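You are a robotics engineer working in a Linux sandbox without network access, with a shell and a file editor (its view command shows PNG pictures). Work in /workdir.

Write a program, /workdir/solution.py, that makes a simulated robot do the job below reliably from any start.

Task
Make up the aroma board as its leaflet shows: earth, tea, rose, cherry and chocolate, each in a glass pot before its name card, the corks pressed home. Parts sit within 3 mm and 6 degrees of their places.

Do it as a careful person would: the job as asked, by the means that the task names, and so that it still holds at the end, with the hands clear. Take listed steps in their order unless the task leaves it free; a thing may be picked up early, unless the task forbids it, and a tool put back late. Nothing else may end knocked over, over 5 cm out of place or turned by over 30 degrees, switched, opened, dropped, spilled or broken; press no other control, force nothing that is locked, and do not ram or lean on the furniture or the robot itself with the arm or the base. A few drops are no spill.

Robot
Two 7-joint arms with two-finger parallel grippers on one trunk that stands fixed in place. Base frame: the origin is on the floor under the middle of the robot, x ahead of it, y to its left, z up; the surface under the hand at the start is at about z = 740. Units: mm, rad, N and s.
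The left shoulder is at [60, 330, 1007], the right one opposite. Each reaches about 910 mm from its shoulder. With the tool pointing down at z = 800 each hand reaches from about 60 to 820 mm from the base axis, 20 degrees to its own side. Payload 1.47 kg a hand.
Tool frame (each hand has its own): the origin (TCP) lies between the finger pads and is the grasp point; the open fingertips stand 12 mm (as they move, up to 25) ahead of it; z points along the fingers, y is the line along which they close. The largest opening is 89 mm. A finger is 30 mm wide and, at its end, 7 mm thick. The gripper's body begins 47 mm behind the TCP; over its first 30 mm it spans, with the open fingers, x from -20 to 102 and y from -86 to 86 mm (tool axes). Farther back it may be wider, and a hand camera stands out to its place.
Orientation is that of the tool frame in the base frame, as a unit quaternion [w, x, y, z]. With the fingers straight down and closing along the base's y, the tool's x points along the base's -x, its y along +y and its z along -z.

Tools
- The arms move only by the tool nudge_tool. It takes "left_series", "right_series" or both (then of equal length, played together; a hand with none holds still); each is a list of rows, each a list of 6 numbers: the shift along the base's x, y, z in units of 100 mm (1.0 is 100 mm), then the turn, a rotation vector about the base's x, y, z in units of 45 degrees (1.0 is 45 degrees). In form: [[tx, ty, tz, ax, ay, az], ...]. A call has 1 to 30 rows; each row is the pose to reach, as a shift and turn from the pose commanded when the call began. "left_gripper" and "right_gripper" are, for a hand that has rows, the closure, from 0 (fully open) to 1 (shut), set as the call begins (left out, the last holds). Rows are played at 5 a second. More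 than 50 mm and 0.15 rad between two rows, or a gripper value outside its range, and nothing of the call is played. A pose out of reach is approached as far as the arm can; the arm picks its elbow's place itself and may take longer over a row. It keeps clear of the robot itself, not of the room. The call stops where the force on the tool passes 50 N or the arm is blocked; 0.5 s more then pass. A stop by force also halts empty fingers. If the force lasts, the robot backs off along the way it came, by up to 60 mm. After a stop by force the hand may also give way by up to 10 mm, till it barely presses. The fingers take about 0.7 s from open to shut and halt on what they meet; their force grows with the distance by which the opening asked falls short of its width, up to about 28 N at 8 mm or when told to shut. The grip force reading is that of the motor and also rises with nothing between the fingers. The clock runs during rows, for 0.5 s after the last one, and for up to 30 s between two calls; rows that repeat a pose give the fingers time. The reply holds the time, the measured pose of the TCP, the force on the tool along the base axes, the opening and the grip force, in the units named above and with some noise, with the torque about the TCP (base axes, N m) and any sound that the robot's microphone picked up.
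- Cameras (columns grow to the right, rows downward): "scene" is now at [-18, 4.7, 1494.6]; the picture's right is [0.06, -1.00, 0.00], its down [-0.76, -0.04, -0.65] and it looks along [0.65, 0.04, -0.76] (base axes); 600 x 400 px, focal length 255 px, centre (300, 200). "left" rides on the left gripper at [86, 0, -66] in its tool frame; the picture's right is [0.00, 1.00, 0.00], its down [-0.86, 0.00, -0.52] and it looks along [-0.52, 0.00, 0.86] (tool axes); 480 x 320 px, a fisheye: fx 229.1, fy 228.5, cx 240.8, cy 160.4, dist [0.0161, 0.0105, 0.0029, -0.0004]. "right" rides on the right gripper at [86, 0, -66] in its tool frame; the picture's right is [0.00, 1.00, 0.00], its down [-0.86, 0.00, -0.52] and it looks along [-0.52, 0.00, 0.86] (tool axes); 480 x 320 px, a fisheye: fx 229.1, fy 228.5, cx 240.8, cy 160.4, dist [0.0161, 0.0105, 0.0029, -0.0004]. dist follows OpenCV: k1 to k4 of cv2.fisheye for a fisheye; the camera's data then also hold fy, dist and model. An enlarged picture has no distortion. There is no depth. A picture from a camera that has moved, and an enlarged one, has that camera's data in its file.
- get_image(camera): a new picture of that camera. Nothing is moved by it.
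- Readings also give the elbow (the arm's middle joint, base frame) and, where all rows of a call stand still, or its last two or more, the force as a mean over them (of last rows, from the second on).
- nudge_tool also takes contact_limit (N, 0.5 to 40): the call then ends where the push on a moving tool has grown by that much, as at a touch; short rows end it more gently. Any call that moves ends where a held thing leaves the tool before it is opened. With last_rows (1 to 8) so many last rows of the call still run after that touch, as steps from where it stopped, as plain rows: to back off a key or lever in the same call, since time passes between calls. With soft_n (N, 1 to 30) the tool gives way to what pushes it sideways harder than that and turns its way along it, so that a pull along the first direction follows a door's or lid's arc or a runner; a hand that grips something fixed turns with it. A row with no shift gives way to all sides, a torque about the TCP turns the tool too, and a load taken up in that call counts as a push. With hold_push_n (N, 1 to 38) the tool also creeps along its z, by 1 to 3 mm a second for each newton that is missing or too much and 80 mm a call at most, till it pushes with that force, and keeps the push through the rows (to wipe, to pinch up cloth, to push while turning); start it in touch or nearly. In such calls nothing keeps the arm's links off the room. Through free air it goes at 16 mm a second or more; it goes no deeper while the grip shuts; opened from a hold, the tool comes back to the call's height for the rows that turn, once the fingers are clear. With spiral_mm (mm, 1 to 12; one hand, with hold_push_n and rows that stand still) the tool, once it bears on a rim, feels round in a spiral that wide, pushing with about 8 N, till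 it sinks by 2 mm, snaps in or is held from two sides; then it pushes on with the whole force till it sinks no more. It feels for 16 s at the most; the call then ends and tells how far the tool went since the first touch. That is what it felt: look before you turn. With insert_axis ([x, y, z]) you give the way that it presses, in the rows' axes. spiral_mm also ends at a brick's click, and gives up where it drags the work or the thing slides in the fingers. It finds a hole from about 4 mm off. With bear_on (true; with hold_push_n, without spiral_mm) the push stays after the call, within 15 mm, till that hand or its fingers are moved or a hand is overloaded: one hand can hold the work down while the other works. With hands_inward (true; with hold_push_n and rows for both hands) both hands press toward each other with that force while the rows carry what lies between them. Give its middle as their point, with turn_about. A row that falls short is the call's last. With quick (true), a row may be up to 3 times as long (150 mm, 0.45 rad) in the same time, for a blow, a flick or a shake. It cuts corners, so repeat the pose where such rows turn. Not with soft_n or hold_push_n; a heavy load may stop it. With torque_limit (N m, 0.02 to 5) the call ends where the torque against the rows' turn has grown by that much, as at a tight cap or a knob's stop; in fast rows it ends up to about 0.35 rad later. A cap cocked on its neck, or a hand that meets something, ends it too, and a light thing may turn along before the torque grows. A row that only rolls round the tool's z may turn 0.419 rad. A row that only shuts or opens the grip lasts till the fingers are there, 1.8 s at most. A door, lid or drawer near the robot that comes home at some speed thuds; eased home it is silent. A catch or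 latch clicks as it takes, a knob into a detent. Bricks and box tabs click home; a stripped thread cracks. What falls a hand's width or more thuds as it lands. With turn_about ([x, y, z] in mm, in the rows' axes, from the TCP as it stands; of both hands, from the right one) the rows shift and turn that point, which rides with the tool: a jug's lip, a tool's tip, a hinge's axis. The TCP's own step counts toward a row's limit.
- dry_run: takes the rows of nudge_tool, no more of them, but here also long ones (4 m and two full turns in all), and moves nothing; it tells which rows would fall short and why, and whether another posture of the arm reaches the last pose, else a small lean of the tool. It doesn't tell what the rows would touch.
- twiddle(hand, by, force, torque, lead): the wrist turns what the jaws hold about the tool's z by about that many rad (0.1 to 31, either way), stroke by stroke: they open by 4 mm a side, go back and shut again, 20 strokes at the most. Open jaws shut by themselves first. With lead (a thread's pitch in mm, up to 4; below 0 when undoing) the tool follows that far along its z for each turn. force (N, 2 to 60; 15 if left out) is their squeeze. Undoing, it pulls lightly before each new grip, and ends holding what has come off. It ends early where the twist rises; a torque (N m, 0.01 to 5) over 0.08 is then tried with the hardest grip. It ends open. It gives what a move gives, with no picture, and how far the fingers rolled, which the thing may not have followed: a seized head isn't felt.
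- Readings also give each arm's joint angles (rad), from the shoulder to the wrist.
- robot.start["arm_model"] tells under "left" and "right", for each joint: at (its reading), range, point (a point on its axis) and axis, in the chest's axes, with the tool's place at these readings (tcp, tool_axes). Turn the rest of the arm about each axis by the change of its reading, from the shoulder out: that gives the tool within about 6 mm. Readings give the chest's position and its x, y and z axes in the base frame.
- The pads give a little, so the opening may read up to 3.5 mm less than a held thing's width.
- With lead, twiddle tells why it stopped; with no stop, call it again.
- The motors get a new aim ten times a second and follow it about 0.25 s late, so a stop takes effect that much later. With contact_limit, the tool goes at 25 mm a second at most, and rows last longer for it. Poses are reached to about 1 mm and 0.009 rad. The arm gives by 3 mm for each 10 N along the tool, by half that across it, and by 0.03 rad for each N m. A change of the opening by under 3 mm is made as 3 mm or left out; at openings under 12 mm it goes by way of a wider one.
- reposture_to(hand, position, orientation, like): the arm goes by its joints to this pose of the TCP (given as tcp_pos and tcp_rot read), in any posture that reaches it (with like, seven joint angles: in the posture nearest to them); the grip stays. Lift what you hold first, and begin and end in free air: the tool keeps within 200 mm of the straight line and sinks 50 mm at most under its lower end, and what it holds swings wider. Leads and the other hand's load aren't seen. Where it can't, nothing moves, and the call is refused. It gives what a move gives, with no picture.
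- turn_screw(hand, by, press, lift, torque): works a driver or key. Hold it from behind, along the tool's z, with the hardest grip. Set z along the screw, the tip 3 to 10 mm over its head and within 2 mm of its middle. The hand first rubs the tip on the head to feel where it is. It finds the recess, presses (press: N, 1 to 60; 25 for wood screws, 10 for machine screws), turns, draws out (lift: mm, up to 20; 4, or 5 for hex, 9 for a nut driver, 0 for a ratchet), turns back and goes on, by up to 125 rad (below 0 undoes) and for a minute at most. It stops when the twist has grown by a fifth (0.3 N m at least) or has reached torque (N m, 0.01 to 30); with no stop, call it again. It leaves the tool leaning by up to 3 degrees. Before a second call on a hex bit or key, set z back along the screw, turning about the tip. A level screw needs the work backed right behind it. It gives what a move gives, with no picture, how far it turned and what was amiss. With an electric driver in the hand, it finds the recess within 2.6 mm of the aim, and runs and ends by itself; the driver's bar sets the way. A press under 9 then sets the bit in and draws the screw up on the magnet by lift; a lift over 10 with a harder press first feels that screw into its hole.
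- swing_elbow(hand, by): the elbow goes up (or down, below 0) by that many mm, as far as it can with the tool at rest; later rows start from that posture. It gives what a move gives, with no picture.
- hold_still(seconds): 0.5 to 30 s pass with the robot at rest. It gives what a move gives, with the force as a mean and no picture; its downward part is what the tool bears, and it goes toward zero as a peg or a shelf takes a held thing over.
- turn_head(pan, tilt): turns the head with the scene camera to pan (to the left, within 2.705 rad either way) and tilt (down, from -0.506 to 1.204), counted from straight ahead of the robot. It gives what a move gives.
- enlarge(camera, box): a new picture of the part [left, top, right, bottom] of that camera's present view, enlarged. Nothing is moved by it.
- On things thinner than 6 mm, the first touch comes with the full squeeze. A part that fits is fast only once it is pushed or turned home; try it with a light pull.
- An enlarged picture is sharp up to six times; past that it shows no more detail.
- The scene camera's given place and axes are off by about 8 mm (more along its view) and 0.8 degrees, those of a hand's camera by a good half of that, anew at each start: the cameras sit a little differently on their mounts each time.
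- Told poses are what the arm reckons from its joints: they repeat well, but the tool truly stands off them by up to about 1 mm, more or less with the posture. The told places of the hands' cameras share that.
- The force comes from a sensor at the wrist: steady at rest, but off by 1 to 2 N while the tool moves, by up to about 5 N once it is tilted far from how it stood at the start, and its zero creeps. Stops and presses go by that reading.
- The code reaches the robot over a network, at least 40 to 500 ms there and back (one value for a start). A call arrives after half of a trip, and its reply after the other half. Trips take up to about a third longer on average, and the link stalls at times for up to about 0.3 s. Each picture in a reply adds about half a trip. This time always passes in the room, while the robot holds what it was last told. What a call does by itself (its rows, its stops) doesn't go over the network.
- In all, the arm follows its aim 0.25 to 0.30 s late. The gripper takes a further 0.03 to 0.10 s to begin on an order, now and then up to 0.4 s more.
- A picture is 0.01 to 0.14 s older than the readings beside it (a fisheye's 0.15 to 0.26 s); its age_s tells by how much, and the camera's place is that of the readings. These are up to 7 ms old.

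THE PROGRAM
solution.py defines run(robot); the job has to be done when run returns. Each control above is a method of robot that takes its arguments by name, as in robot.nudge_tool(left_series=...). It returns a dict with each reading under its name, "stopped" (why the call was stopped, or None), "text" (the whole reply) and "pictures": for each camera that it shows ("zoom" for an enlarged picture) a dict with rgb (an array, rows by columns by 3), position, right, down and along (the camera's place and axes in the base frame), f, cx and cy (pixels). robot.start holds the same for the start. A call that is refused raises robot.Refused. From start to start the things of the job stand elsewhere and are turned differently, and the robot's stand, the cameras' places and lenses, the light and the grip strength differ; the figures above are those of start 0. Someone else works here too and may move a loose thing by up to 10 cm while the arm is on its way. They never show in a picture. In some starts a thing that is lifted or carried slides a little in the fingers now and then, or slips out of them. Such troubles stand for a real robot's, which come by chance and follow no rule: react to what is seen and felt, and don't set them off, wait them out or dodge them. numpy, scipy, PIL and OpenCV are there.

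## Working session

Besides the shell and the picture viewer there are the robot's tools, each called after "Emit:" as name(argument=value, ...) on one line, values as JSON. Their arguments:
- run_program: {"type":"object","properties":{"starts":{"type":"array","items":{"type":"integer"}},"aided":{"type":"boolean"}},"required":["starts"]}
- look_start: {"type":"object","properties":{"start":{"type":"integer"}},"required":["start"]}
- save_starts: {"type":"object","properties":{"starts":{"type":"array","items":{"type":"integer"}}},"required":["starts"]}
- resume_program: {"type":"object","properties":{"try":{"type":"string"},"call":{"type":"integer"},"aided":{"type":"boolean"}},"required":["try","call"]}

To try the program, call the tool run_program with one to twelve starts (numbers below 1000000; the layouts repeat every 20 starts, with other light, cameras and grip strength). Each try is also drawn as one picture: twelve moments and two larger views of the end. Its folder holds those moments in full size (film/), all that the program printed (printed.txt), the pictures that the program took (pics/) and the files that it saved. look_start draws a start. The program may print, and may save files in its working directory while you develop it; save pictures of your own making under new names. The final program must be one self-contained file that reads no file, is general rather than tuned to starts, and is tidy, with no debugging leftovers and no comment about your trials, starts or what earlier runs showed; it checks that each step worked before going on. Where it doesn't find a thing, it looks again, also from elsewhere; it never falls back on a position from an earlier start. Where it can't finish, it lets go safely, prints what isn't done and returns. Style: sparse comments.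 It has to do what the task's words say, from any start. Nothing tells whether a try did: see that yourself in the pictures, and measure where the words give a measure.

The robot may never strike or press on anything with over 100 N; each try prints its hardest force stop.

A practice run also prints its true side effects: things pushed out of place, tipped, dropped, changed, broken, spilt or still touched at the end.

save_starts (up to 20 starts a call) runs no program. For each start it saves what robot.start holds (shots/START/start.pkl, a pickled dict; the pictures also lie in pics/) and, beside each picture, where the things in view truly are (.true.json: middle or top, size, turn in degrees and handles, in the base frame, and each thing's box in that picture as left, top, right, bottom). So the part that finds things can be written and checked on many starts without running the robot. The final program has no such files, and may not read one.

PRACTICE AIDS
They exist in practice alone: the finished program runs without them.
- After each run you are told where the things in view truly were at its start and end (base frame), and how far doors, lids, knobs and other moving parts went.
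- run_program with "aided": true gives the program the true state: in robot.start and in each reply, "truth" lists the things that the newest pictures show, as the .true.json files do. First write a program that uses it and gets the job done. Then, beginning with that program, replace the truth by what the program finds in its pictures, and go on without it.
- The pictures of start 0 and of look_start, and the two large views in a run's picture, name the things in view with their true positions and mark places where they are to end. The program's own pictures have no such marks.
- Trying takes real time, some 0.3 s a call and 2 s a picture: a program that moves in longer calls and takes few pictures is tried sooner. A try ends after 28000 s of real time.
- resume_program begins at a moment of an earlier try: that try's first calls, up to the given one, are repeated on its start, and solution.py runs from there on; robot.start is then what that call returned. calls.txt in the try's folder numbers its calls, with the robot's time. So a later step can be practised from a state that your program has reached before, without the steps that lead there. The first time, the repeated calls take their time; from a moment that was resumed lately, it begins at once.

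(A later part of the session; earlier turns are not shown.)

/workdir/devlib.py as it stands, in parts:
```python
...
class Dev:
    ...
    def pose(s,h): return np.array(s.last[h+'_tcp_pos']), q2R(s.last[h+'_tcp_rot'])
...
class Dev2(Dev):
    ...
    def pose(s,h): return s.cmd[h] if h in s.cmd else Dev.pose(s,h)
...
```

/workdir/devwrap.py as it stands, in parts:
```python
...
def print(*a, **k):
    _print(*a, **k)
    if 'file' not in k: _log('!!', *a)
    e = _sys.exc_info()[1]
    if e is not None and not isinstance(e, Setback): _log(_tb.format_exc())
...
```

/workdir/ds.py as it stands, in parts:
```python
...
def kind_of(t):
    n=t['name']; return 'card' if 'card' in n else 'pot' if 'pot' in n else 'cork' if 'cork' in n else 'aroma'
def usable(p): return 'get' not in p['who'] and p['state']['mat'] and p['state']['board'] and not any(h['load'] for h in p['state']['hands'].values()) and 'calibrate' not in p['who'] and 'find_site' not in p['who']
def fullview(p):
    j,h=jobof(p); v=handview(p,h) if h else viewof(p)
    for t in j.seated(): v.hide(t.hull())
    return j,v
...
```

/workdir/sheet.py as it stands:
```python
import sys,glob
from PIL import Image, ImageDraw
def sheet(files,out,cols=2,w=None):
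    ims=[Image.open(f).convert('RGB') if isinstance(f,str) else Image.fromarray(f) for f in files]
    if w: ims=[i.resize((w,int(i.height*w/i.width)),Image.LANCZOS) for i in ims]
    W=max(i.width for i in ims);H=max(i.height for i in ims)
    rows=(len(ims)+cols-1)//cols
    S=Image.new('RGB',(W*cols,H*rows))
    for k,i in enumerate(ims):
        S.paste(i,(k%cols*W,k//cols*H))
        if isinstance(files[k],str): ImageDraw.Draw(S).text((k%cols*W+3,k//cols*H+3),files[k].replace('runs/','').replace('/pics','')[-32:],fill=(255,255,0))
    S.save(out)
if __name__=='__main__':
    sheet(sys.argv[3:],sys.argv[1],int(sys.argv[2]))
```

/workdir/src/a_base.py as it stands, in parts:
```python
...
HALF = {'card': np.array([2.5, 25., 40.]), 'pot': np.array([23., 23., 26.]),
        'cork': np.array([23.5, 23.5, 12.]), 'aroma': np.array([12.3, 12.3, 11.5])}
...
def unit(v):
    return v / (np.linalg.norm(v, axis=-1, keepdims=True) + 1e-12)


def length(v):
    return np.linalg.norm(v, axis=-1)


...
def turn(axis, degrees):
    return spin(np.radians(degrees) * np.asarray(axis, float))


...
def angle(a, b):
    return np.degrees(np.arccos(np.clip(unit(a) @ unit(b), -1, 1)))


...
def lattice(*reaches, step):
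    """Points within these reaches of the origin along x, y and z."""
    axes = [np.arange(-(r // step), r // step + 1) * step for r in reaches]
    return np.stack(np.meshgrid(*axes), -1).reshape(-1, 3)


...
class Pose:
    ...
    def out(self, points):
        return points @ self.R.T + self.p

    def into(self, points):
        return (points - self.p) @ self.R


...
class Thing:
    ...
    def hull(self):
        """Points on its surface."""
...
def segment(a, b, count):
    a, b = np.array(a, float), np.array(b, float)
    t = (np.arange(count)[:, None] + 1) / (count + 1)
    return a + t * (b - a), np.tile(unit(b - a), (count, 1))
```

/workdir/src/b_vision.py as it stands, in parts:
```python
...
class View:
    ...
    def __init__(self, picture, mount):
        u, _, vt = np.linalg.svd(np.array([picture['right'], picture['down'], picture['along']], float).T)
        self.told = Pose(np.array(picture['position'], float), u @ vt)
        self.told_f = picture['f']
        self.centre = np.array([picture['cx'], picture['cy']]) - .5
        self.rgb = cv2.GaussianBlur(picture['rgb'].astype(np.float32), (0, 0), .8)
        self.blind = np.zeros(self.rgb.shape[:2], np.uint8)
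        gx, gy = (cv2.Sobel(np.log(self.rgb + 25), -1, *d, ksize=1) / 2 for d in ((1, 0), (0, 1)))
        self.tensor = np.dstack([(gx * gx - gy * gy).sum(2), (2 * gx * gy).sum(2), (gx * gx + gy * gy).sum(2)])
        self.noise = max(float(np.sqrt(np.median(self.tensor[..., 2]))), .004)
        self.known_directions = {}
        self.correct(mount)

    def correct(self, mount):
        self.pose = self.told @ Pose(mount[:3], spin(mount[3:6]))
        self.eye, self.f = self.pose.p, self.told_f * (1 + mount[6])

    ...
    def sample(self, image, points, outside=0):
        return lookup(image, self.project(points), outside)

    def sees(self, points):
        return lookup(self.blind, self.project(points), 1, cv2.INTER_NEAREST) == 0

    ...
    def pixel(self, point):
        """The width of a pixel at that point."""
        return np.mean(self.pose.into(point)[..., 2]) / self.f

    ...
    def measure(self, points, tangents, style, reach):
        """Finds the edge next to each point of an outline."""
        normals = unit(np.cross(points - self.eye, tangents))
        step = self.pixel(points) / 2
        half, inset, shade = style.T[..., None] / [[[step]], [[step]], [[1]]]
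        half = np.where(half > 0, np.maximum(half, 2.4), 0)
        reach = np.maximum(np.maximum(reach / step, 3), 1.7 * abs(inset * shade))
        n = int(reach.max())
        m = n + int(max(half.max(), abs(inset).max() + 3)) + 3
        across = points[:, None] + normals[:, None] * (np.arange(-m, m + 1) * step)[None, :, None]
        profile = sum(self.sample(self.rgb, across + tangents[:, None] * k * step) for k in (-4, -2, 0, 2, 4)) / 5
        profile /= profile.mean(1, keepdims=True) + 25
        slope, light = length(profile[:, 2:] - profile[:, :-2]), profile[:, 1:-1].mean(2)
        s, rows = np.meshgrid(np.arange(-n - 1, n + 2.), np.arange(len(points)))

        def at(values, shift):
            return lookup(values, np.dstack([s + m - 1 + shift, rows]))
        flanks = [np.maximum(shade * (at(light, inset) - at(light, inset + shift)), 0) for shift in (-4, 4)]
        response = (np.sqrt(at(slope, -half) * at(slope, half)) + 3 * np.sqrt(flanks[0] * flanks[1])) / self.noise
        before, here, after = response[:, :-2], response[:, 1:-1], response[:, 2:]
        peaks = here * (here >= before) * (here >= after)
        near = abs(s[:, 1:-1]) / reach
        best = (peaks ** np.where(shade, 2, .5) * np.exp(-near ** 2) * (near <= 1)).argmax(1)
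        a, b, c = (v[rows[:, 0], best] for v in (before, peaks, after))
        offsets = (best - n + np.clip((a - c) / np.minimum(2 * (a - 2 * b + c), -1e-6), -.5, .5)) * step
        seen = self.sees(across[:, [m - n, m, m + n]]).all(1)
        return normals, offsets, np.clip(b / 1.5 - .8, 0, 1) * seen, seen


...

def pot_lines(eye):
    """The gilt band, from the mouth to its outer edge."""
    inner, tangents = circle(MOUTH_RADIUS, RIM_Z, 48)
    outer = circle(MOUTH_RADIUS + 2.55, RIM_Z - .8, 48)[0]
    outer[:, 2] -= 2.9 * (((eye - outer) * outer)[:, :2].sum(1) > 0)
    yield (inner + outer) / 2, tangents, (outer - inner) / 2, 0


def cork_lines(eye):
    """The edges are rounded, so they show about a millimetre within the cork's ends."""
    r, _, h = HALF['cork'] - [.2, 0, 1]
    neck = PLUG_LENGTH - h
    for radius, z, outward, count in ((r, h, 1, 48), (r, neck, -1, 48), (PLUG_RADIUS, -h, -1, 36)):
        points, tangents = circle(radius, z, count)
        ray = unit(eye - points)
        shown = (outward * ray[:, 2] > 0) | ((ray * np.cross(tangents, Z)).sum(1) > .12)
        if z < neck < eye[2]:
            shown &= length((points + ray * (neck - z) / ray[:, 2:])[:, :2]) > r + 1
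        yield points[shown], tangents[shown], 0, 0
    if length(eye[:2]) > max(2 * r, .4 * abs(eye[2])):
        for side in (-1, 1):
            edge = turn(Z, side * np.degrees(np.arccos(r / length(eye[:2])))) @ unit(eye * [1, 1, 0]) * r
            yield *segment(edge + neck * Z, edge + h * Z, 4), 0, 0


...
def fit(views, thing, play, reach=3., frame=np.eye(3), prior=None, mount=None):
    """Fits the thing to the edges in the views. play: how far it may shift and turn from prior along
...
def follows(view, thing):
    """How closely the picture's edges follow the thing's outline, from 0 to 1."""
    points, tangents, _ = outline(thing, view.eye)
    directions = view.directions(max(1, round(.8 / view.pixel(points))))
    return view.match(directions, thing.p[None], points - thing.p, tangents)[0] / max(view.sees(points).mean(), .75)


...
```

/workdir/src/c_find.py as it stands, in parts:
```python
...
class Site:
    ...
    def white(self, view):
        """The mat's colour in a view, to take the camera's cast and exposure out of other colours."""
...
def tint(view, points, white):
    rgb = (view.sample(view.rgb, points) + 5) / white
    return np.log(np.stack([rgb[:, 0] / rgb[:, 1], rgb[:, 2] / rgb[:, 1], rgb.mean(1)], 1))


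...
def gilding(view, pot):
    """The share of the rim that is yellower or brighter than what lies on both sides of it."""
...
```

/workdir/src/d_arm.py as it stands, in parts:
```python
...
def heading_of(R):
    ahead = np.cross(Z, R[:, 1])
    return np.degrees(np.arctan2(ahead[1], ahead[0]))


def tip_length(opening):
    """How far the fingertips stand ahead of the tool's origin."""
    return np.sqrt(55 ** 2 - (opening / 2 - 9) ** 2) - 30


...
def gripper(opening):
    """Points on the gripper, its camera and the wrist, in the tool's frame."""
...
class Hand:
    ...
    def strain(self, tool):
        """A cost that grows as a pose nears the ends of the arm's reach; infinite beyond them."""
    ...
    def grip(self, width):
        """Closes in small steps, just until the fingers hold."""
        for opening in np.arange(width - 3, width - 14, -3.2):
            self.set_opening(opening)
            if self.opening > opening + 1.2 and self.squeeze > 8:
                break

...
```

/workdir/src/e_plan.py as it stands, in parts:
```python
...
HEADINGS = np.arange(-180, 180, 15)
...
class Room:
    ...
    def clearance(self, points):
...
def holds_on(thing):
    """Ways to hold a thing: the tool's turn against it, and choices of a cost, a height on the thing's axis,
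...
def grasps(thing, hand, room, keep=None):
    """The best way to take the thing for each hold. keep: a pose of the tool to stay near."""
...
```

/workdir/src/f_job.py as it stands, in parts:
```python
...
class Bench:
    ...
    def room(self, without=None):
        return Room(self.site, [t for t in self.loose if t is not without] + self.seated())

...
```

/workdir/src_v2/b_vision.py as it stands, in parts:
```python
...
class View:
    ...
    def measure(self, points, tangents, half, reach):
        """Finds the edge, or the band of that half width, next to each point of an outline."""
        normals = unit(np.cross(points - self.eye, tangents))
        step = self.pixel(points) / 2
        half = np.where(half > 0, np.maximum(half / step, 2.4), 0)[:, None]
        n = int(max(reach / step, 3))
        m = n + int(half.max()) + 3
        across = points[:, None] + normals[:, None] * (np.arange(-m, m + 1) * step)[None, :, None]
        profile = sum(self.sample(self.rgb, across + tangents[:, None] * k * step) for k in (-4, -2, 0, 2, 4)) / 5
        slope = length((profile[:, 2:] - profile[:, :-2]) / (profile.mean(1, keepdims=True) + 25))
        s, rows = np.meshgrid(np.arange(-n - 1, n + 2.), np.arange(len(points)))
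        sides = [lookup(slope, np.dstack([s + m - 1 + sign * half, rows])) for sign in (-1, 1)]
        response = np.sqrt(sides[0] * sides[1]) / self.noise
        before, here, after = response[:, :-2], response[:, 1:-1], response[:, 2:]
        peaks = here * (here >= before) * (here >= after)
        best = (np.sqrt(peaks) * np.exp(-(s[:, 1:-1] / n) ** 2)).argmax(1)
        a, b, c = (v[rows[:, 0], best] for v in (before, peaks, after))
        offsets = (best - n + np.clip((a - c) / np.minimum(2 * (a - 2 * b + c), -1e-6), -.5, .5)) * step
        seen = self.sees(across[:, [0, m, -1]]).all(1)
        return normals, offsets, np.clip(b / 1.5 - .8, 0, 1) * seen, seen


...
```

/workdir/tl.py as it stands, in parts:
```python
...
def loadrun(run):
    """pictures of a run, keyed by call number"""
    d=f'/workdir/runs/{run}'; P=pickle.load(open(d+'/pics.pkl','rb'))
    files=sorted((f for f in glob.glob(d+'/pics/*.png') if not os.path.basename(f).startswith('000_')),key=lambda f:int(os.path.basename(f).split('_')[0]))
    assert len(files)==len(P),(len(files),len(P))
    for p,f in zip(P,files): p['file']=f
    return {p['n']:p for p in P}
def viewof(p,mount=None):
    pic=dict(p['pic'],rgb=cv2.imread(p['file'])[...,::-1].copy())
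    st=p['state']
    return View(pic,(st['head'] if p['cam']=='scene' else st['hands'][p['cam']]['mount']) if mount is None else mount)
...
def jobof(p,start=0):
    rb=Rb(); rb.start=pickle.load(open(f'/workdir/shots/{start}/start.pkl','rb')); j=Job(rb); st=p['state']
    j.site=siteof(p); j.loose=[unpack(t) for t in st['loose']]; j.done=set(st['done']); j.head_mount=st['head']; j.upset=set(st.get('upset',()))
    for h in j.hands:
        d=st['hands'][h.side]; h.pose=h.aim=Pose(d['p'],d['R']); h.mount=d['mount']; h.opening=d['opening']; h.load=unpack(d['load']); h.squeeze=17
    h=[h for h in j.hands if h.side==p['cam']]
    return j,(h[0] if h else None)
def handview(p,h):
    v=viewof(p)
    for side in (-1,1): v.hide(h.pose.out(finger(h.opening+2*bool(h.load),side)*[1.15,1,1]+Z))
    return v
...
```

View /workdir/v/a.png

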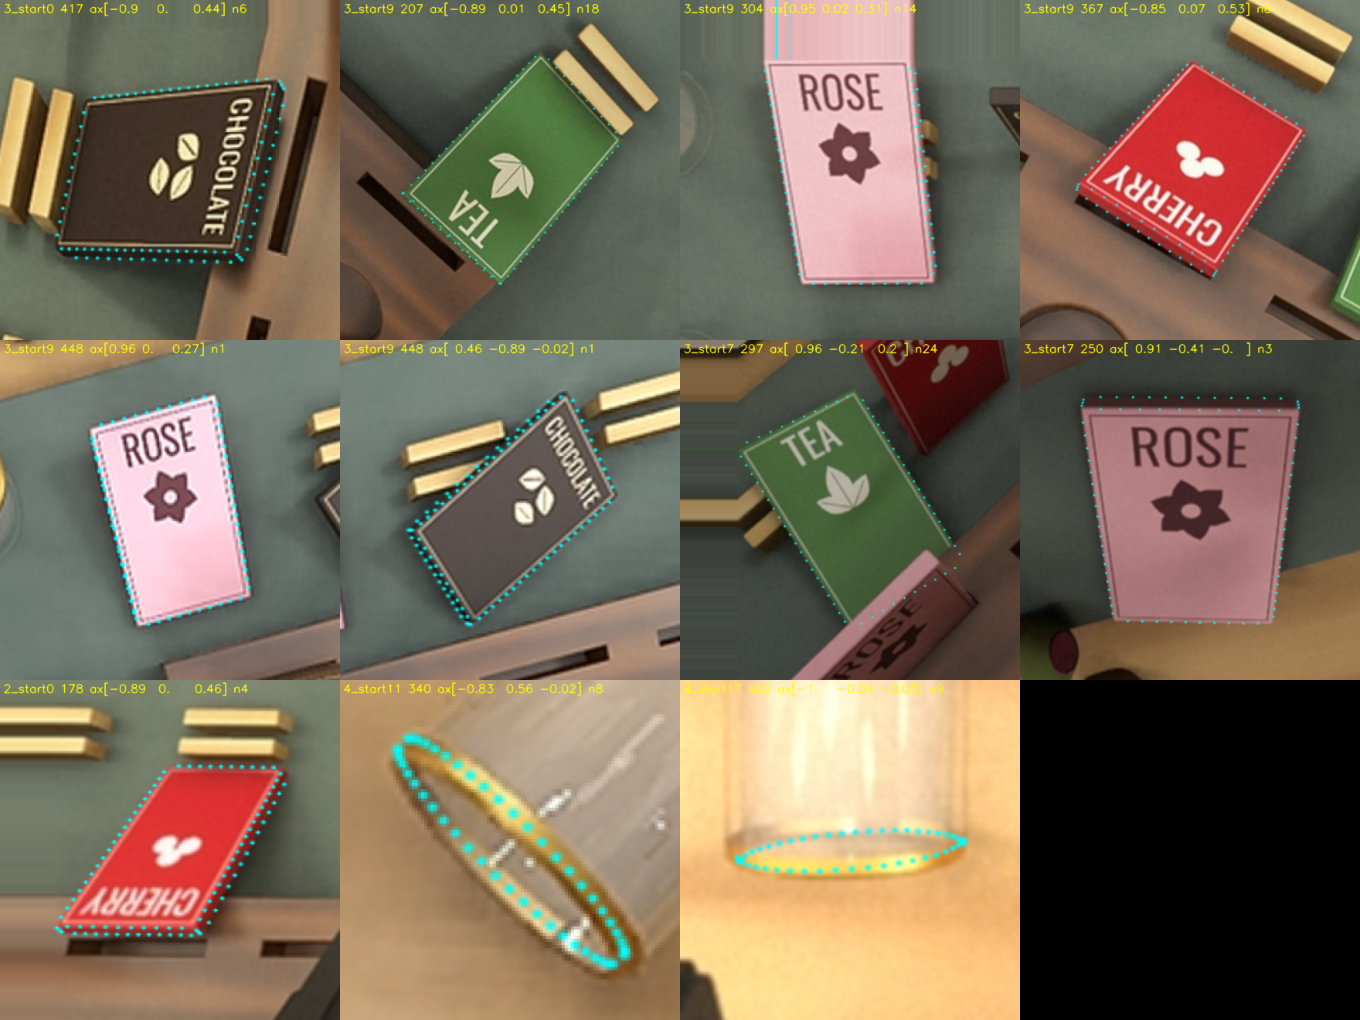

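```bash
cd /workdir; cat > x5.py <<'E'
from ds import *
S=pickle.load(open('ds.pkl','rb'))
def busy(v,slack): return np.log(cv2.GaussianBlur(v.tensor[...,2],(0,0),slack)+v.noise**2)
def zone(card,v,ys,zs):
    s=np.sign(card.pose.into(v.eye)[0])
    return card.pose.out(np.array([[2.5*s,y,z] for y in ys for z in zs],float))
for k,d in S.items():
    P=loadrun(k[0]); th=Thing(d['kind'],Pose(d['p'],d['R']),d['name']); print(k)
    for n in d['ns'][:7] if d['kind']=='card' else d['ns']:
        j,v=fullview(P[n]); w=j.site.white(v)
        if th.kind=='card':
            b=busy(v,2/v.pixel(th.p)); blank=zone(th,v,(-12,0,12),(-14,-24))
            tx,lg,bl=(v.sample(b,z) for z in (zone(th,v,(-6,6),(29,)),zone(th,v,(-6,6),(7,)),blank))
            print(f'  {n} {P[n]["cam"][:2]} px{v.pixel(th.p):.2f} face{abs(unit(v.eye-th.p)@th.pose.R[:,0]):.2f} fol{follows(v,th):.2f} text{tx.mean()-np.median(bl):.1f} logo{lg.mean()-np.median(bl):.1f} blank{np.median(bl)-np.log(v.noise**2):.1f} tint',np.median(tint(v,blank,w),0))
        else:
            a=unit(np.cross(th.axis,v.eye-th.p)); zs=np.array([-16,-6,4,14])[:,None]*th.axis
            ins=np.vstack([th.p+zs+a*o for o in (-14,0,14)]); outs=[th.p+zs+a*o for o in (-29,29)]
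            print(f'  {n} {P[n]["cam"][:2]} px{v.pixel(th.p):.2f} face{unit(v.eye-th.p)@th.axis:.2f} fol{follows(v,th):.2f} gild{gilding(v,th):.2f} in',np.median(tint(v,ins,w),0),[np.median(tint(v,o,w),0) for o in outs])
E
python x5.py
```

```text
('013_start0', 'chocolate name card', (709.0, 131.0, 769.0))
  394 le px1.04 face0.90 fol0.83 text5.4 logo6.1 blank0.5 tint [ 0.33 -0.02 -0.66]
  399 ri px0.74 face0.49 fol0.85 text6.2 logo6.3 blank0.8 tint [ 0.34 -0.04 -0.72]
  404 le px0.88 face0.66 fol0.87 text5.6 logo6.0 blank0.7 tint [ 0.35 -0.04 -0.7 ]
  417 le px0.72 face0.59 fol0.90 text6.3 logo6.3 blank0.9 tint [ 0.34 -0.03 -0.66]
  420 le px0.93 face0.71 fol0.86 text5.6 logo6.2 blank0.6 tint [ 0.34 -0.02 -0.65]
  423 sc px1.17 face0.32 fol0.72 text3.8 logo3.9 blank3.1 tint [ 0.33 -0.04 -0.71]
('013_start9', 'tea name card', (709.0, -358.0, 769.0))
  195 ri px1.09 face0.88 fol0.89 text4.7 logo4.6 blank0.6 tint [-0.28 -0.51 -0.04]
  204 ri px0.77 face0.88 fol0.93 text5.4 logo4.9 blank0.6 tint [-0.27 -0.5  -0.04]
  207 ri px0.50 face0.92 fol0.90 text5.8 logo5.1 blank0.6 tint [-0.26 -0.47 -0.03]
  211 sc px1.32 face0.29 fol0.80 text2.7 logo3.2 blank2.9 tint [-0.27 -0.51 -0.09]
  212 sc px1.19 face0.29 fol0.82 text3.0 logo3.5 blank2.8 tint [-0.28 -0.51 -0.08]
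  216 ri px0.96 face0.88 fol0.91 text4.9 logo4.5 blank0.6 tint [-0.29 -0.51 -0.05]
  222 ri px1.15 face0.80 fol0.88 text4.8 logo4.8 blank0.5 tint [-0.29 -0.51 -0.06]
('013_start9', 'rose name card', (745.0, -34.0, 764.0))
  287 ri px1.16 face1.00 fol0.98 text4.7 logo5.5 blank0.2 tint [0.32 0.14 0.73]
  289 sc px1.29 face0.88 fol0.78 text-0.5 logo0.9 blank5.2 tint [ 0.43 -0.33 -0.4 ]
  291 sc px1.45 face0.88 fol0.79 text-0.9 logo1.0 blank5.2 tint [ 0.4  -0.3  -0.33]
  294 ri px0.95 face0.89 fol0.74 text2.7 logo3.0 blank2.5 tint [0.36 0.08 0.54]
  297 ri px0.71 face0.94 fol0.95 text5.8 logo5.3 blank0.2 tint [0.38 0.14 0.78]
  301 ri px0.87 face0.94 fol0.98 text5.5 logo5.5 blank0.2 tint [0.32 0.14 0.73]
  304 ri px0.66 face0.92 fol1.00 text5.8 logo5.3 blank0.2 tint [0.34 0.14 0.72]
('013_start9', 'cherry name card', (697.0, -275.0, 773.0))
  355 ri px1.12 face0.85 fol0.86 text4.2 logo5.6 blank0.4 tint [ 1.55  0.2  -0.03]
  358 ri px1.16 face0.75 fol0.86 text4.4 logo5.5 blank0.6 tint [ 1.58  0.2  -0.05]
  364 ri px0.53 face0.56 fol0.89 text5.8 logo5.3 blank0.9 tint [ 1.58  0.21 -0.05]
  367 ri px0.53 face0.66 fol0.92 text6.0 logo5.3 blank0.6 tint [ 1.62  0.23 -0.04]
  370 sc px1.29 face0.22 fol0.78 text1.1 logo1.4 blank4.9 tint [ 1.36  0.12 -0.04]
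  378 ri px1.13 face0.80 fol0.87 text4.3 logo5.7 blank0.5 tint [ 1.55  0.2  -0.05]
  381 ri px1.14 face0.69 fol0.84 text4.3 logo5.5 blank0.5 tint [ 1.5   0.18 -0.02]
('013_start9', 'rose name card', (741.0, -35.0, 763.0))
  448 le px1.04 face0.98 fol0.98 text6.0 logo5.9 blank0.3 tint [0.34 0.14 0.71]
('013_start9', 'chocolate name card', (729.0, -138.0, 760.0))
  448 le px1.05 face0.80 fol0.86 text5.6 logo6.5 blank0.2 tint [ 0.22  0.03 -0.26]
('013_start7', 'tea name card', (730.0, 82.0, 761.0))
  116 le px1.16 face0.96 fol0.71 text4.4 logo4.5 blank0.4 tint [-0.22 -0.39  0.15]
  125 le px0.59 face0.77 fol0.72 text5.2 logo4.6 blank0.3 tint [-0.2  -0.33  0.15]
  128 le px0.55 face0.84 fol0.81 text4.9 logo4.4 blank0.4 tint [-0.21 -0.33  0.17]
  131 sc px1.19 face0.86 fol0.48 text4.7 logo4.5 blank1.4 tint [-0.23 -0.41  0.03]
  139 le px1.16 face0.87 fol0.76 text4.5 logo4.6 blank0.4 tint [-0.23 -0.4   0.15]
  142 le px1.16 face1.00 fol0.72 text4.6 logo4.9 blank0.5 tint [-0.23 -0.4   0.08]
  204 le px1.17 face0.93 fol0.76 text4.4 logo4.5 blank0.4 tint [-0.23 -0.39  0.14]
('013_start7', 'rose name card', (510.0, 171.0, 752.0))
  222 le px0.99 face0.99 fol0.98 text4.6 logo5.4 blank0.1 tint [0.37 0.15 0.74]
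  225 sc px1.03 face0.81 fol0.77 text6.2 logo6.3 blank0.1 tint [0.36 0.14 0.75]
  250 le px0.41 face0.71 fol0.87 text5.9 logo5.1 blank0.3 tint [0.43 0.14 0.77]
('012_start0', 'cherry name card', (706.0, -26.0, 770.0))
  141 sc px1.15 face0.30 fol0.79 text2.5 logo3.1 blank3.8 tint [ 1.46  0.15 -0.02]
  151 le px1.13 face0.49 fol0.78 text4.2 logo5.3 blank1.0 tint [ 1.53  0.18 -0.03]
  175 ri px1.19 face0.49 fol0.84 text3.5 logo4.8 blank1.5 tint [ 1.56  0.19 -0.06]
  178 ri px1.07 face0.64 fol0.88 text4.4 logo6.0 blank0.7 tint [ 1.52  0.21 -0.03]
('014_start11', 'small glass pot', (375.0, 302.0, 763.0))
  329 le px1.15 face-0.56 fol0.55 gild0.10 in [ 0.24 -0.08  0.33] [array([ 0.34, -0.3 ,  0.25], dtype=float32), array([ 0.36, -0.34,  0.24], dtype=float32)]
  332 le px1.03 face-0.35 fol0.56 gild0.25 in [ 0.2  -0.05  0.45] [array([ 0.34, -0.3 ,  0.19], dtype=float32), array([ 0.33, -0.27,  0.35], dtype=float32)]
  340 sc px0.91 face0.17 fol0.50 gild0.75 in [ 0.23 -0.07  0.36] [array([ 0.36, -0.32,  0.07], dtype=float32), array([ 0.35, -0.28,  0.23], dtype=float32)]
  948 le px1.16 face-0.48 fol0.54 gild0.31 in [ 0.24 -0.07  0.43] [array([ 0.34, -0.28,  0.28], dtype=float32), array([ 0.32, -0.25,  0.43], dtype=float32)]
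  961 le px1.09 face-0.10 fol0.53 gild0.44 in [ 0.22 -0.05  0.55] [array([ 0.32, -0.2 ,  0.33], dtype=float32), array([ 0.31, -0.21,  0.47], dtype=float32)]
  971 le px1.28 face-0.37 fol0.43 gild0.25 in [ 0.23 -0.06  0.41] [array([ 0.34, -0.3 ,  0.28], dtype=float32), array([ 0.35, -0.33,  0.25], dtype=float32)]
  977 le px1.09 face-0.10 fol0.25 gild0.10 in [ 0.16 -0.02 -0.93] [array([ 0.11,  0.06, -2.23], dtype=float32), array([ 0.26, -0.1 , -0.85], dtype=float32)]
  980 le px1.18 face0.44 fol0.79 gild0.67 in [ 0.25 -0.1   0.42] [array([ 0.34, -0.25,  0.33], dtype=float32), array([ 0.33, -0.25,  0.31], dtype=float32)]
('014_start17', 'small glass pot', (435.0, 55.0, 763.0))
  46 sc px0.99 face0.51 fol0.72 gild0.46 in [ 0.24 -0.06  0.43] [array([ 0.34, -0.27,  0.31], dtype=float32), array([ 0.35, -0.26,  0.35], dtype=float32)]
  320 le px0.95 face0.01 fol0.26 gild0.62 in [ 0.22 -0.07  0.44] [array([ 0.32, -0.24,  0.32], dtype=float32), array([ 0.28, -0.24,  0.37], dtype=float32)]
  328 ri px1.16 face-0.02 fol0.45 gild0.15 in [ 0.23 -0.06  0.51] [array([ 0.32, -0.25,  0.34], dtype=float32), array([ 0.32, -0.24,  0.42], dtype=float32)]
  342 le px1.18 face-0.06 fol0.21 gild0.44 in [ 0.22 -0.07  0.43] [array([ 0.32, -0.25,  0.32], dtype=float32), array([ 0.3 , -0.24,  0.37], dtype=float32)]
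  347 ri px1.18 face0.36 fol0.27 gild0.42 in [ 0.22 -0.05  0.5 ] [array([ 0.33, -0.24,  0.33], dtype=float32), array([ 0.33, -0.23,  0.36], dtype=float32)]
  355 le px1.17 face0.36 fol0.68 gild0.44 in [ 0.17 -0.04  0.45] [array([ 0.32, -0.26,  0.27], dtype=float32), array([ 0.28, -0.25,  0.34], dtype=float32)]
  578 le px0.72 face-0.23 fol0.45 gild0.48 in [ 0.23 -0.07  0.43] [array([ 0.31, -0.28,  0.35], dtype=float32), array([ 0.33, -0.26,  0.34], dtype=float32)]
  602 le px0.71 face-0.10 fol0.44 gild0.42 in [ 0.17 -0.06  0.45] [array([ 0.3 , -0.25,  0.32], dtype=float32), array([ 0.21, -0.25,  0.37], dtype=float32)]
  682 le px0.72 face-0.06 fol0.47 gild0.38 in [ 0.22 -0.07  0.48] [array([ 0.32, -0.24,  0.34], dtype=float32), array([ 0.24, -0.24,  0.43], dtype=float32)]
```

```bash
cd /workdir; cat > x6.py <<'E'
from tl import *
P=loadrun('014_start17'); j,_=jobof(P[320],17)
t=[t for t in j.loose if t.kind=='pot'][0]; room=j.room(t)
print(t.p,t.axis,j.site.mat.p,j.site.board.p)
for h in j.hands:
    for w in grasps(t,h,room):
        L=np.degrees(np.arctan2(w.grip.R[0,2],-w.grip.R[2,2]))
        print(h.side,f'cost{w.cost:.1f} head{heading_of(w.pick.R):.0f} z',w.pick.R[:,2],f'L{L:.0f}',w.pick.p)
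    for hold,places in holds_on(t):
        for hd in HEADINGS:
            fr=t.pose@Pose(np.zeros(3),turn(Z,hd)); R=fr.R@hold
            if R[2,2]>-.42 or abs(R[2,1])>.1: continue
            c,height,depth,off=places[0]
            pick=Pose(fr.out(height*Z)-R@[off,0,tip_length(46)-depth],R)
            pts=pick.out(np.vstack([gripper(46),gripper(60)]))
            print('   ',hd,R[:,2],f'head{heading_of(R):.0f} strain{h.strain(pick):.1f} clear{room.clearance(pts):.1f}',pick.p)
st=pickle.load(open('shots/17/start.pkl','rb'))
print([ (np.round(q['range'],2).tolist()) for q in st['arm_model']['left']['joints']] if 'joints' in st['arm_model']['left'] else st['arm_model']['left'])
E
python x6.py; cat t10.py
```

```text
[432.41  55.8  762.88] [-1.    0.04  0.  ] [642.09   2.65 749.92] [611.37   0.33 777.48]
    -180 [ 0.71 -0.03 -0.71] head-2 strain2.6 clear-3.9 [407.29  56.73 763.04]
    -180 [ 0.82 -0.03 -0.57] head-2 strain2.7 clear-2.6 [407.27  56.73 763.01]
    0 [ 0.91 -0.03 -0.42] head178 straininf clear-44.8 [407.25  56.73 762.98]
    0 [ 0.82 -0.03 -0.57] head178 strain6.7 clear-27.1 [407.27  56.73 763.01]
    0 [ 0.71 -0.03 -0.71] head178 strain6.5 clear-7.9 [407.29  56.73 763.04]
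    -180 [ 0.71 -0.03 -0.71] head-2 strain0.6 clear-3.9 [407.29  56.73 763.04]
    -180 [ 0.82 -0.03 -0.57] head-2 strain0.6 clear-2.6 [407.27  56.73 763.01]
    0 [ 0.91 -0.03 -0.42] head178 straininf clear-44.8 [407.25  56.73 762.98]
    0 [ 0.82 -0.03 -0.57] head178 strain3.6 clear-27.1 [407.27  56.73 763.01]
    0 [ 0.71 -0.03 -0.71] head178 strain3.5 clear-7.9 [407.29  56.73 763.04]
{'at': [1.27758, -0.38101, -0.74578, 2.10539, -0.26285, 1.33012, -2.50821], 'range': [[-3.05433, 3.05433], [-2.02458, 2.05949], [-3.05433, 3.05433], [-0.05236, 3.15905], [-3.05433, 3.05433], [-1.65806, 3.10669], [-3.05433, 3.05433]], 'point': [[60.0, 330.0, 0.0], [60.0, 330.0, 0.0], [28.5, 434.3, 272.0], [73.0, 410.3, 286.3], [367.5, 219.3, 277.5], [367.5, 219.3, 277.5], [428.8, 174.4, 180.5]], 'axis': [[0.0, 0.0, -1.0], [0.9573, 0.289, 0.0], [0.1074, -0.356, -0.9283], [0.5211, 0.8153, -0.2523], [-0.7833, 0.5743, 0.238], [0.5913, 0.8064, 0.0001], [-0.0003, 0.0001, 1.0]], 'slides': [False, False, False, False, False, False, False], 'tcp': [428.9, 174.4, 30.7], 'tool_axes': [[-1.0, -0.0007, -0.0003], [-0.0007, 1.0, -0.0001], [0.0003, -0.0001, -1.0]]}
from tl import *
class Rb: pass
KIND={'small glass pot':'pot','wide cork stopper':'cork'}
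def kind(n): return KIND.get(n,'card' if 'card' in n else 'aroma')
def idx(n): return [i for i,k in enumerate(NAMES) if k[:4] in n][0]
for s in range(20):
    rb=Rb(); rb.start=pickle.load(open(f'shots/{s}/start.pkl','rb')); H=[Hand(rb,'left'),Hand(rb,'right')]
    T=json.load(open(f'shots/{s}/pics/000_scene.true.json'))['things']
    by=[t['centre'][1] for t in T if t['name']=='earth name card'][0]
    site=Site(Thing('mat',Pose(np.array([640,by,750.]),np.eye(3))),Thing('board',Pose(np.array([610,by,777.5]),np.eye(3))))
    L=[]
    for t in T:
        c=np.array(t['centre']); k=kind(t['name']); az=180 if c[0]<490 else 90*np.sign(c[1]-by)
        L.append(settled(Thing(k,Pose(c,turn(Z,az)@turn(Y,t['tilt']) if k in('pot','cork') else np.eye(3)),t['name'],sunk=16*(k=='card'))))
    out=[]; t0=time.time(); seated=[]
    for k in('card','pot','aroma','cork'):
        for i in range(5):
            cand=[t for t in L if t.kind==k and (k in('pot','cork') or idx(t.name)==i)]
            seat=seat_of(site.board,k,i); best=None
            for t in cand:
                room=Room(site,[x for x in L+seated if x is not t])
                p=best_plan(k,[g for h in H for g in grasps(t,h,room)],seat,room)
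                if p and(best is None or p.cost<best[0].cost): best=(p,t)
            if best:
                p,t=best
                if k!='cork': L.remove(t)
                out.append(f"{p.hand.side[0]}{p.cost:.0f}/{90-angle(p.grip.R[:,2],X):.0f}")
            else: out.append('--')
            if k!='aroma': seated.append(Thing(k,seat))
        out.append('|')
    print(s,int(by),' '.join(out),round(time.time()-t0))
```

```bash
cd /workdir; cp -r src src_v4; python - <<'E'
p='src/b_vision.py'; s=open(p).read()
s=s.replace("""        self.known_directions = {}
        self.correct(mount)""","""        self.busy = np.log(cv2.GaussianBlur(self.tensor[..., 2], (0, 0), 2.5) / self.noise ** 2 + 1)
        self.known_directions = {}
        self.correct(mount)""")
s=s.replace('''    yield (inner + outer) / 2, tangents, (outer - inner) / 2, 0

''','''    shown = length(np.cross(tangents, unit(eye - inner))) > .45
    yield (inner + outer)[shown] / 2, tangents[shown], (outer - inner)[shown] / 2, 0
    if abs(unit(eye)[2]) < .55:
        yield from flanks(eye, HALF['pot'][0], -22, 20, 9)

''')
s=s.replace('''    if length(eye[:2]) > max(2 * r, .4 * abs(eye[2])):
        for side in (-1, 1):
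            edge = turn(Z, side * np.degrees(np.arccos(r / length(eye[:2])))) @ unit(eye * [1, 1, 0]) * r
            yield *segment(edge + neck * Z, edge + h * Z, 4), 0, 0
''','''    if length(eye[:2]) > max(2 * r, .4 * abs(eye[2])):
        yield from flanks(eye, r, neck, h, 4)
''')
s=s.replace('''def pot_lines(eye):
    """The gilt band, from the mouth to its outer edge."""''','''def flanks(eye, radius, low, high, count):
    """The two straight edges of a cylinder."""
    for side in (-1, 1):
        edge = turn(Z, side * np.degrees(np.arccos(radius / length(eye[:2])))) @ unit(eye * [1, 1, 0]) * radius
        yield *segment(edge + low * Z, edge + high * Z, count), 0, 0


def pot_lines(eye):
    """The gilt band, from the mouth to its outer edge; from the side, the glass as well."""''')
s=s.replace("flanks = [np.maximum(shade","sides = [np.maximum(shade").replace("np.sqrt(flanks[0] * flanks[1])","np.sqrt(sides[0] * sides[1])")
open(p,'w').write(s)
E
cat > x7.py <<'E'
from ds import *
def glassy(view, pot, centres):
    aside = unit(np.cross(pot.axis, view.eye - centres))[:, None]
    spine = centres[:, None] + np.outer([-18, -7, 4, 15], pot.axis)
    blue = [np.median(np.log(view.sample(view.rgb, spine + k * aside)[..., 2] + 5), 1) for k in (-29, -15, 0, 15, 29)]
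    return (np.min(blue[1:4], 0) - (blue[0] + blue[4]) / 2)
rows=[]
for run in ('014_start2','014_start5','014_start6','014_start10','014_start11','014_start17'):
    P=loadrun(run)
    for n,p in P.items():
        if not usable(p) or n>420: continue
        j,h=jobof(p); v=handview(p,h) if h else viewof(p)
        for t in p['truth'] or []:
            if isinstance(t,dict) and kind_of(t)=='pot' and t['tilt']<3:
                th=Thing('pot',Pose(np.array(t['centre'],float),np.eye(3)))
                if not v.sees(th.hull()).all() or v.pose.into(th.p)[2]<50: continue
                th=fit([v],th,[4,4,1,.5,.5,.1],4); c=t['centre'][2]
                rows.append((('wood','mat','seat')[int(c>770)+int(c>780)],'head' if not h else 'hand',follows(v,th),gilding(v,th),glassy(v,th,th.p[None])[0],th.support,*np.median(tint(v,th.p+lattice(8,8,8,step=8),j.site.white(v)),0)))
for k in sorted({r[:2] for r in rows}):
    a=np.array([r[2:] for r in rows if r[:2]==k]); print(k,len(a),'fol gild glassy supp tint'); print(np.percentile(a,[2,10,50,90],axis=0))
S=pickle.load(open('ds.pkl','rb'))
for k,d in S.items():
    if d['kind']!='pot': continue
    P=loadrun(k[0]); th=Thing('pot',Pose(d['p'],d['R']))
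    for n in d['ns']:
        j,v=fullview(P[n]); f=fit([v],th,[8,8,1.5,2,2,10],4)
        print(n,f'face{unit(v.eye-th.p)@th.axis:.2f} fol{follows(v,f):.2f} gild{gilding(v,f):.2f} gl{glassy(v,f,f.p[None])[0]:.2f} s{f.support:.2f}',f.p-th.p,f'{angle(f.axis,th.axis):.1f}')
E
python x7.py
```

```text
('mat', 'hand') 68 fol gild glassy supp tint
[[ 0.89  0.57 -0.08  0.85  0.06 -0.13  0.06]
 [ 0.92  0.7  -0.01  0.93  0.06 -0.05  0.08]
 [ 0.97  1.    0.15  1.    0.08  0.01  0.15]
 [ 0.99  1.    0.27  1.    0.21  0.02  0.27]]
('mat', 'head') 74 fol gild glassy supp tint
[[ 0.73  0.43 -0.06  0.87  0.09 -0.19  0.07]
 [ 0.75  0.46  0.01  0.94  0.1  -0.07  0.09]
 [ 0.81  0.92  0.03  1.    0.1  -0.01  0.12]
 [ 0.9   1.    0.08  1.    0.16  0.    0.17]]
('seat', 'hand') 70 fol gild glassy supp tint
[[ 0.89  0.99 -0.42  0.78  0.08 -0.34 -0.37]
 [ 0.91  1.   -0.27  0.92  0.18 -0.08 -0.15]
 [ 0.95  1.    0.09  1.    0.2   0.01 -0.01]
 [ 0.98  1.    0.3   1.    0.26  0.02  0.14]]
('seat', 'head') 51 fol gild glassy supp tint
[[ 0.85  1.    0.27  0.94  0.24 -0.11 -0.1 ]
 [ 0.86  1.    0.3   0.96  0.25 -0.09 -0.09]
 [ 0.89  1.    0.34  1.    0.27 -0.08 -0.04]
 [ 0.91  1.    0.37  1.    0.3  -0.06 -0.02]]
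('wood', 'hand') 5 fol gild glassy supp tint
[[ 0.91  1.    0.04  0.86  0.25 -0.17  0.24]
 [ 0.92  1.    0.08  0.9   0.25 -0.16  0.25]
 [ 0.94  1.    0.13  1.    0.27 -0.12  0.36]
 [ 0.97  1.    0.23  1.    0.28 -0.09  0.4 ]]
('wood', 'head') 2 fol gild glassy supp tint
[[ 0.78  1.    0.08  1.    0.31 -0.2   0.15]
 [ 0.78  1.    0.08  1.    0.31 -0.2   0.15]
 [ 0.78  1.    0.08  1.    0.31 -0.2   0.16]
 [ 0.79  1.    0.08  1.    0.31 -0.19  0.17]]
329 face-0.56 fol0.58 gild0.15 gl0.24 s0.94 [-1.65 -0.49  0.02] 0.7
332 face-0.35 fol0.59 gild0.22 gl0.31 s0.91 [-0.25  0.84 -0.3 ] 1.4
340 face0.17 fol0.66 gild0.55 gl0.34 s0.99 [-0.73 -0.77 -0.14] 0.5
948 face-0.48 fol0.55 gild0.26 gl0.17 s0.94 [-0.68  0.43  0.1 ] 2.2
961 face-0.10 fol0.62 gild0.28 gl0.19 s0.87 [ 0.16 -0.04 -0.09] 1.1
971 face-0.37 fol0.45 gild0.16 gl0.23 s0.82 [-1.91 -1.26  0.01] 2.5
977 face-0.10 fol0.20 gild0.08 gl1.01 s0.31 [-0.72 -3.52  0.11] 0.3
980 face0.44 fol0.64 gild0.49 gl0.16 s0.90 [ 1.12  0.92 -0.09] 3.1
46 face0.51 fol0.71 gild0.45 gl0.19 s0.75 [-2.69  0.79 -0.14] 3.9
320 face0.01 fol0.28 gild0.40 gl0.16 s0.46 [ 0.97 -2.92 -0.  ] 0.9
328 face-0.02 fol0.46 gild0.46 gl0.19 s0.62 [-1.42  2.84  0.06] 4.2
342 face-0.06 fol0.25 gild0.38 gl0.19 s0.54 [ 0.78 -2.13  0.02] 4.1
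347 face0.36 fol0.39 gild0.36 gl0.11 s0.67 [0.21 0.17 0.01] 1.8
355 face0.36 fol0.53 gild0.39 gl0.11 s0.70 [ 0.19  1.11 -0.03] 1.5
578 face-0.23 fol0.51 gild0.32 gl0.18 s0.79 [-0.47 -0.65 -0.12] 0.9
602 face-0.10 fol0.48 gild0.30 gl0.21 s0.72 [ 0.48  0.19 -0.5 ] 3.4
682 face-0.06 fol0.59 gild0.21 gl0.15 s0.81 [-0.77  0.44 -0.54] 4.4
```

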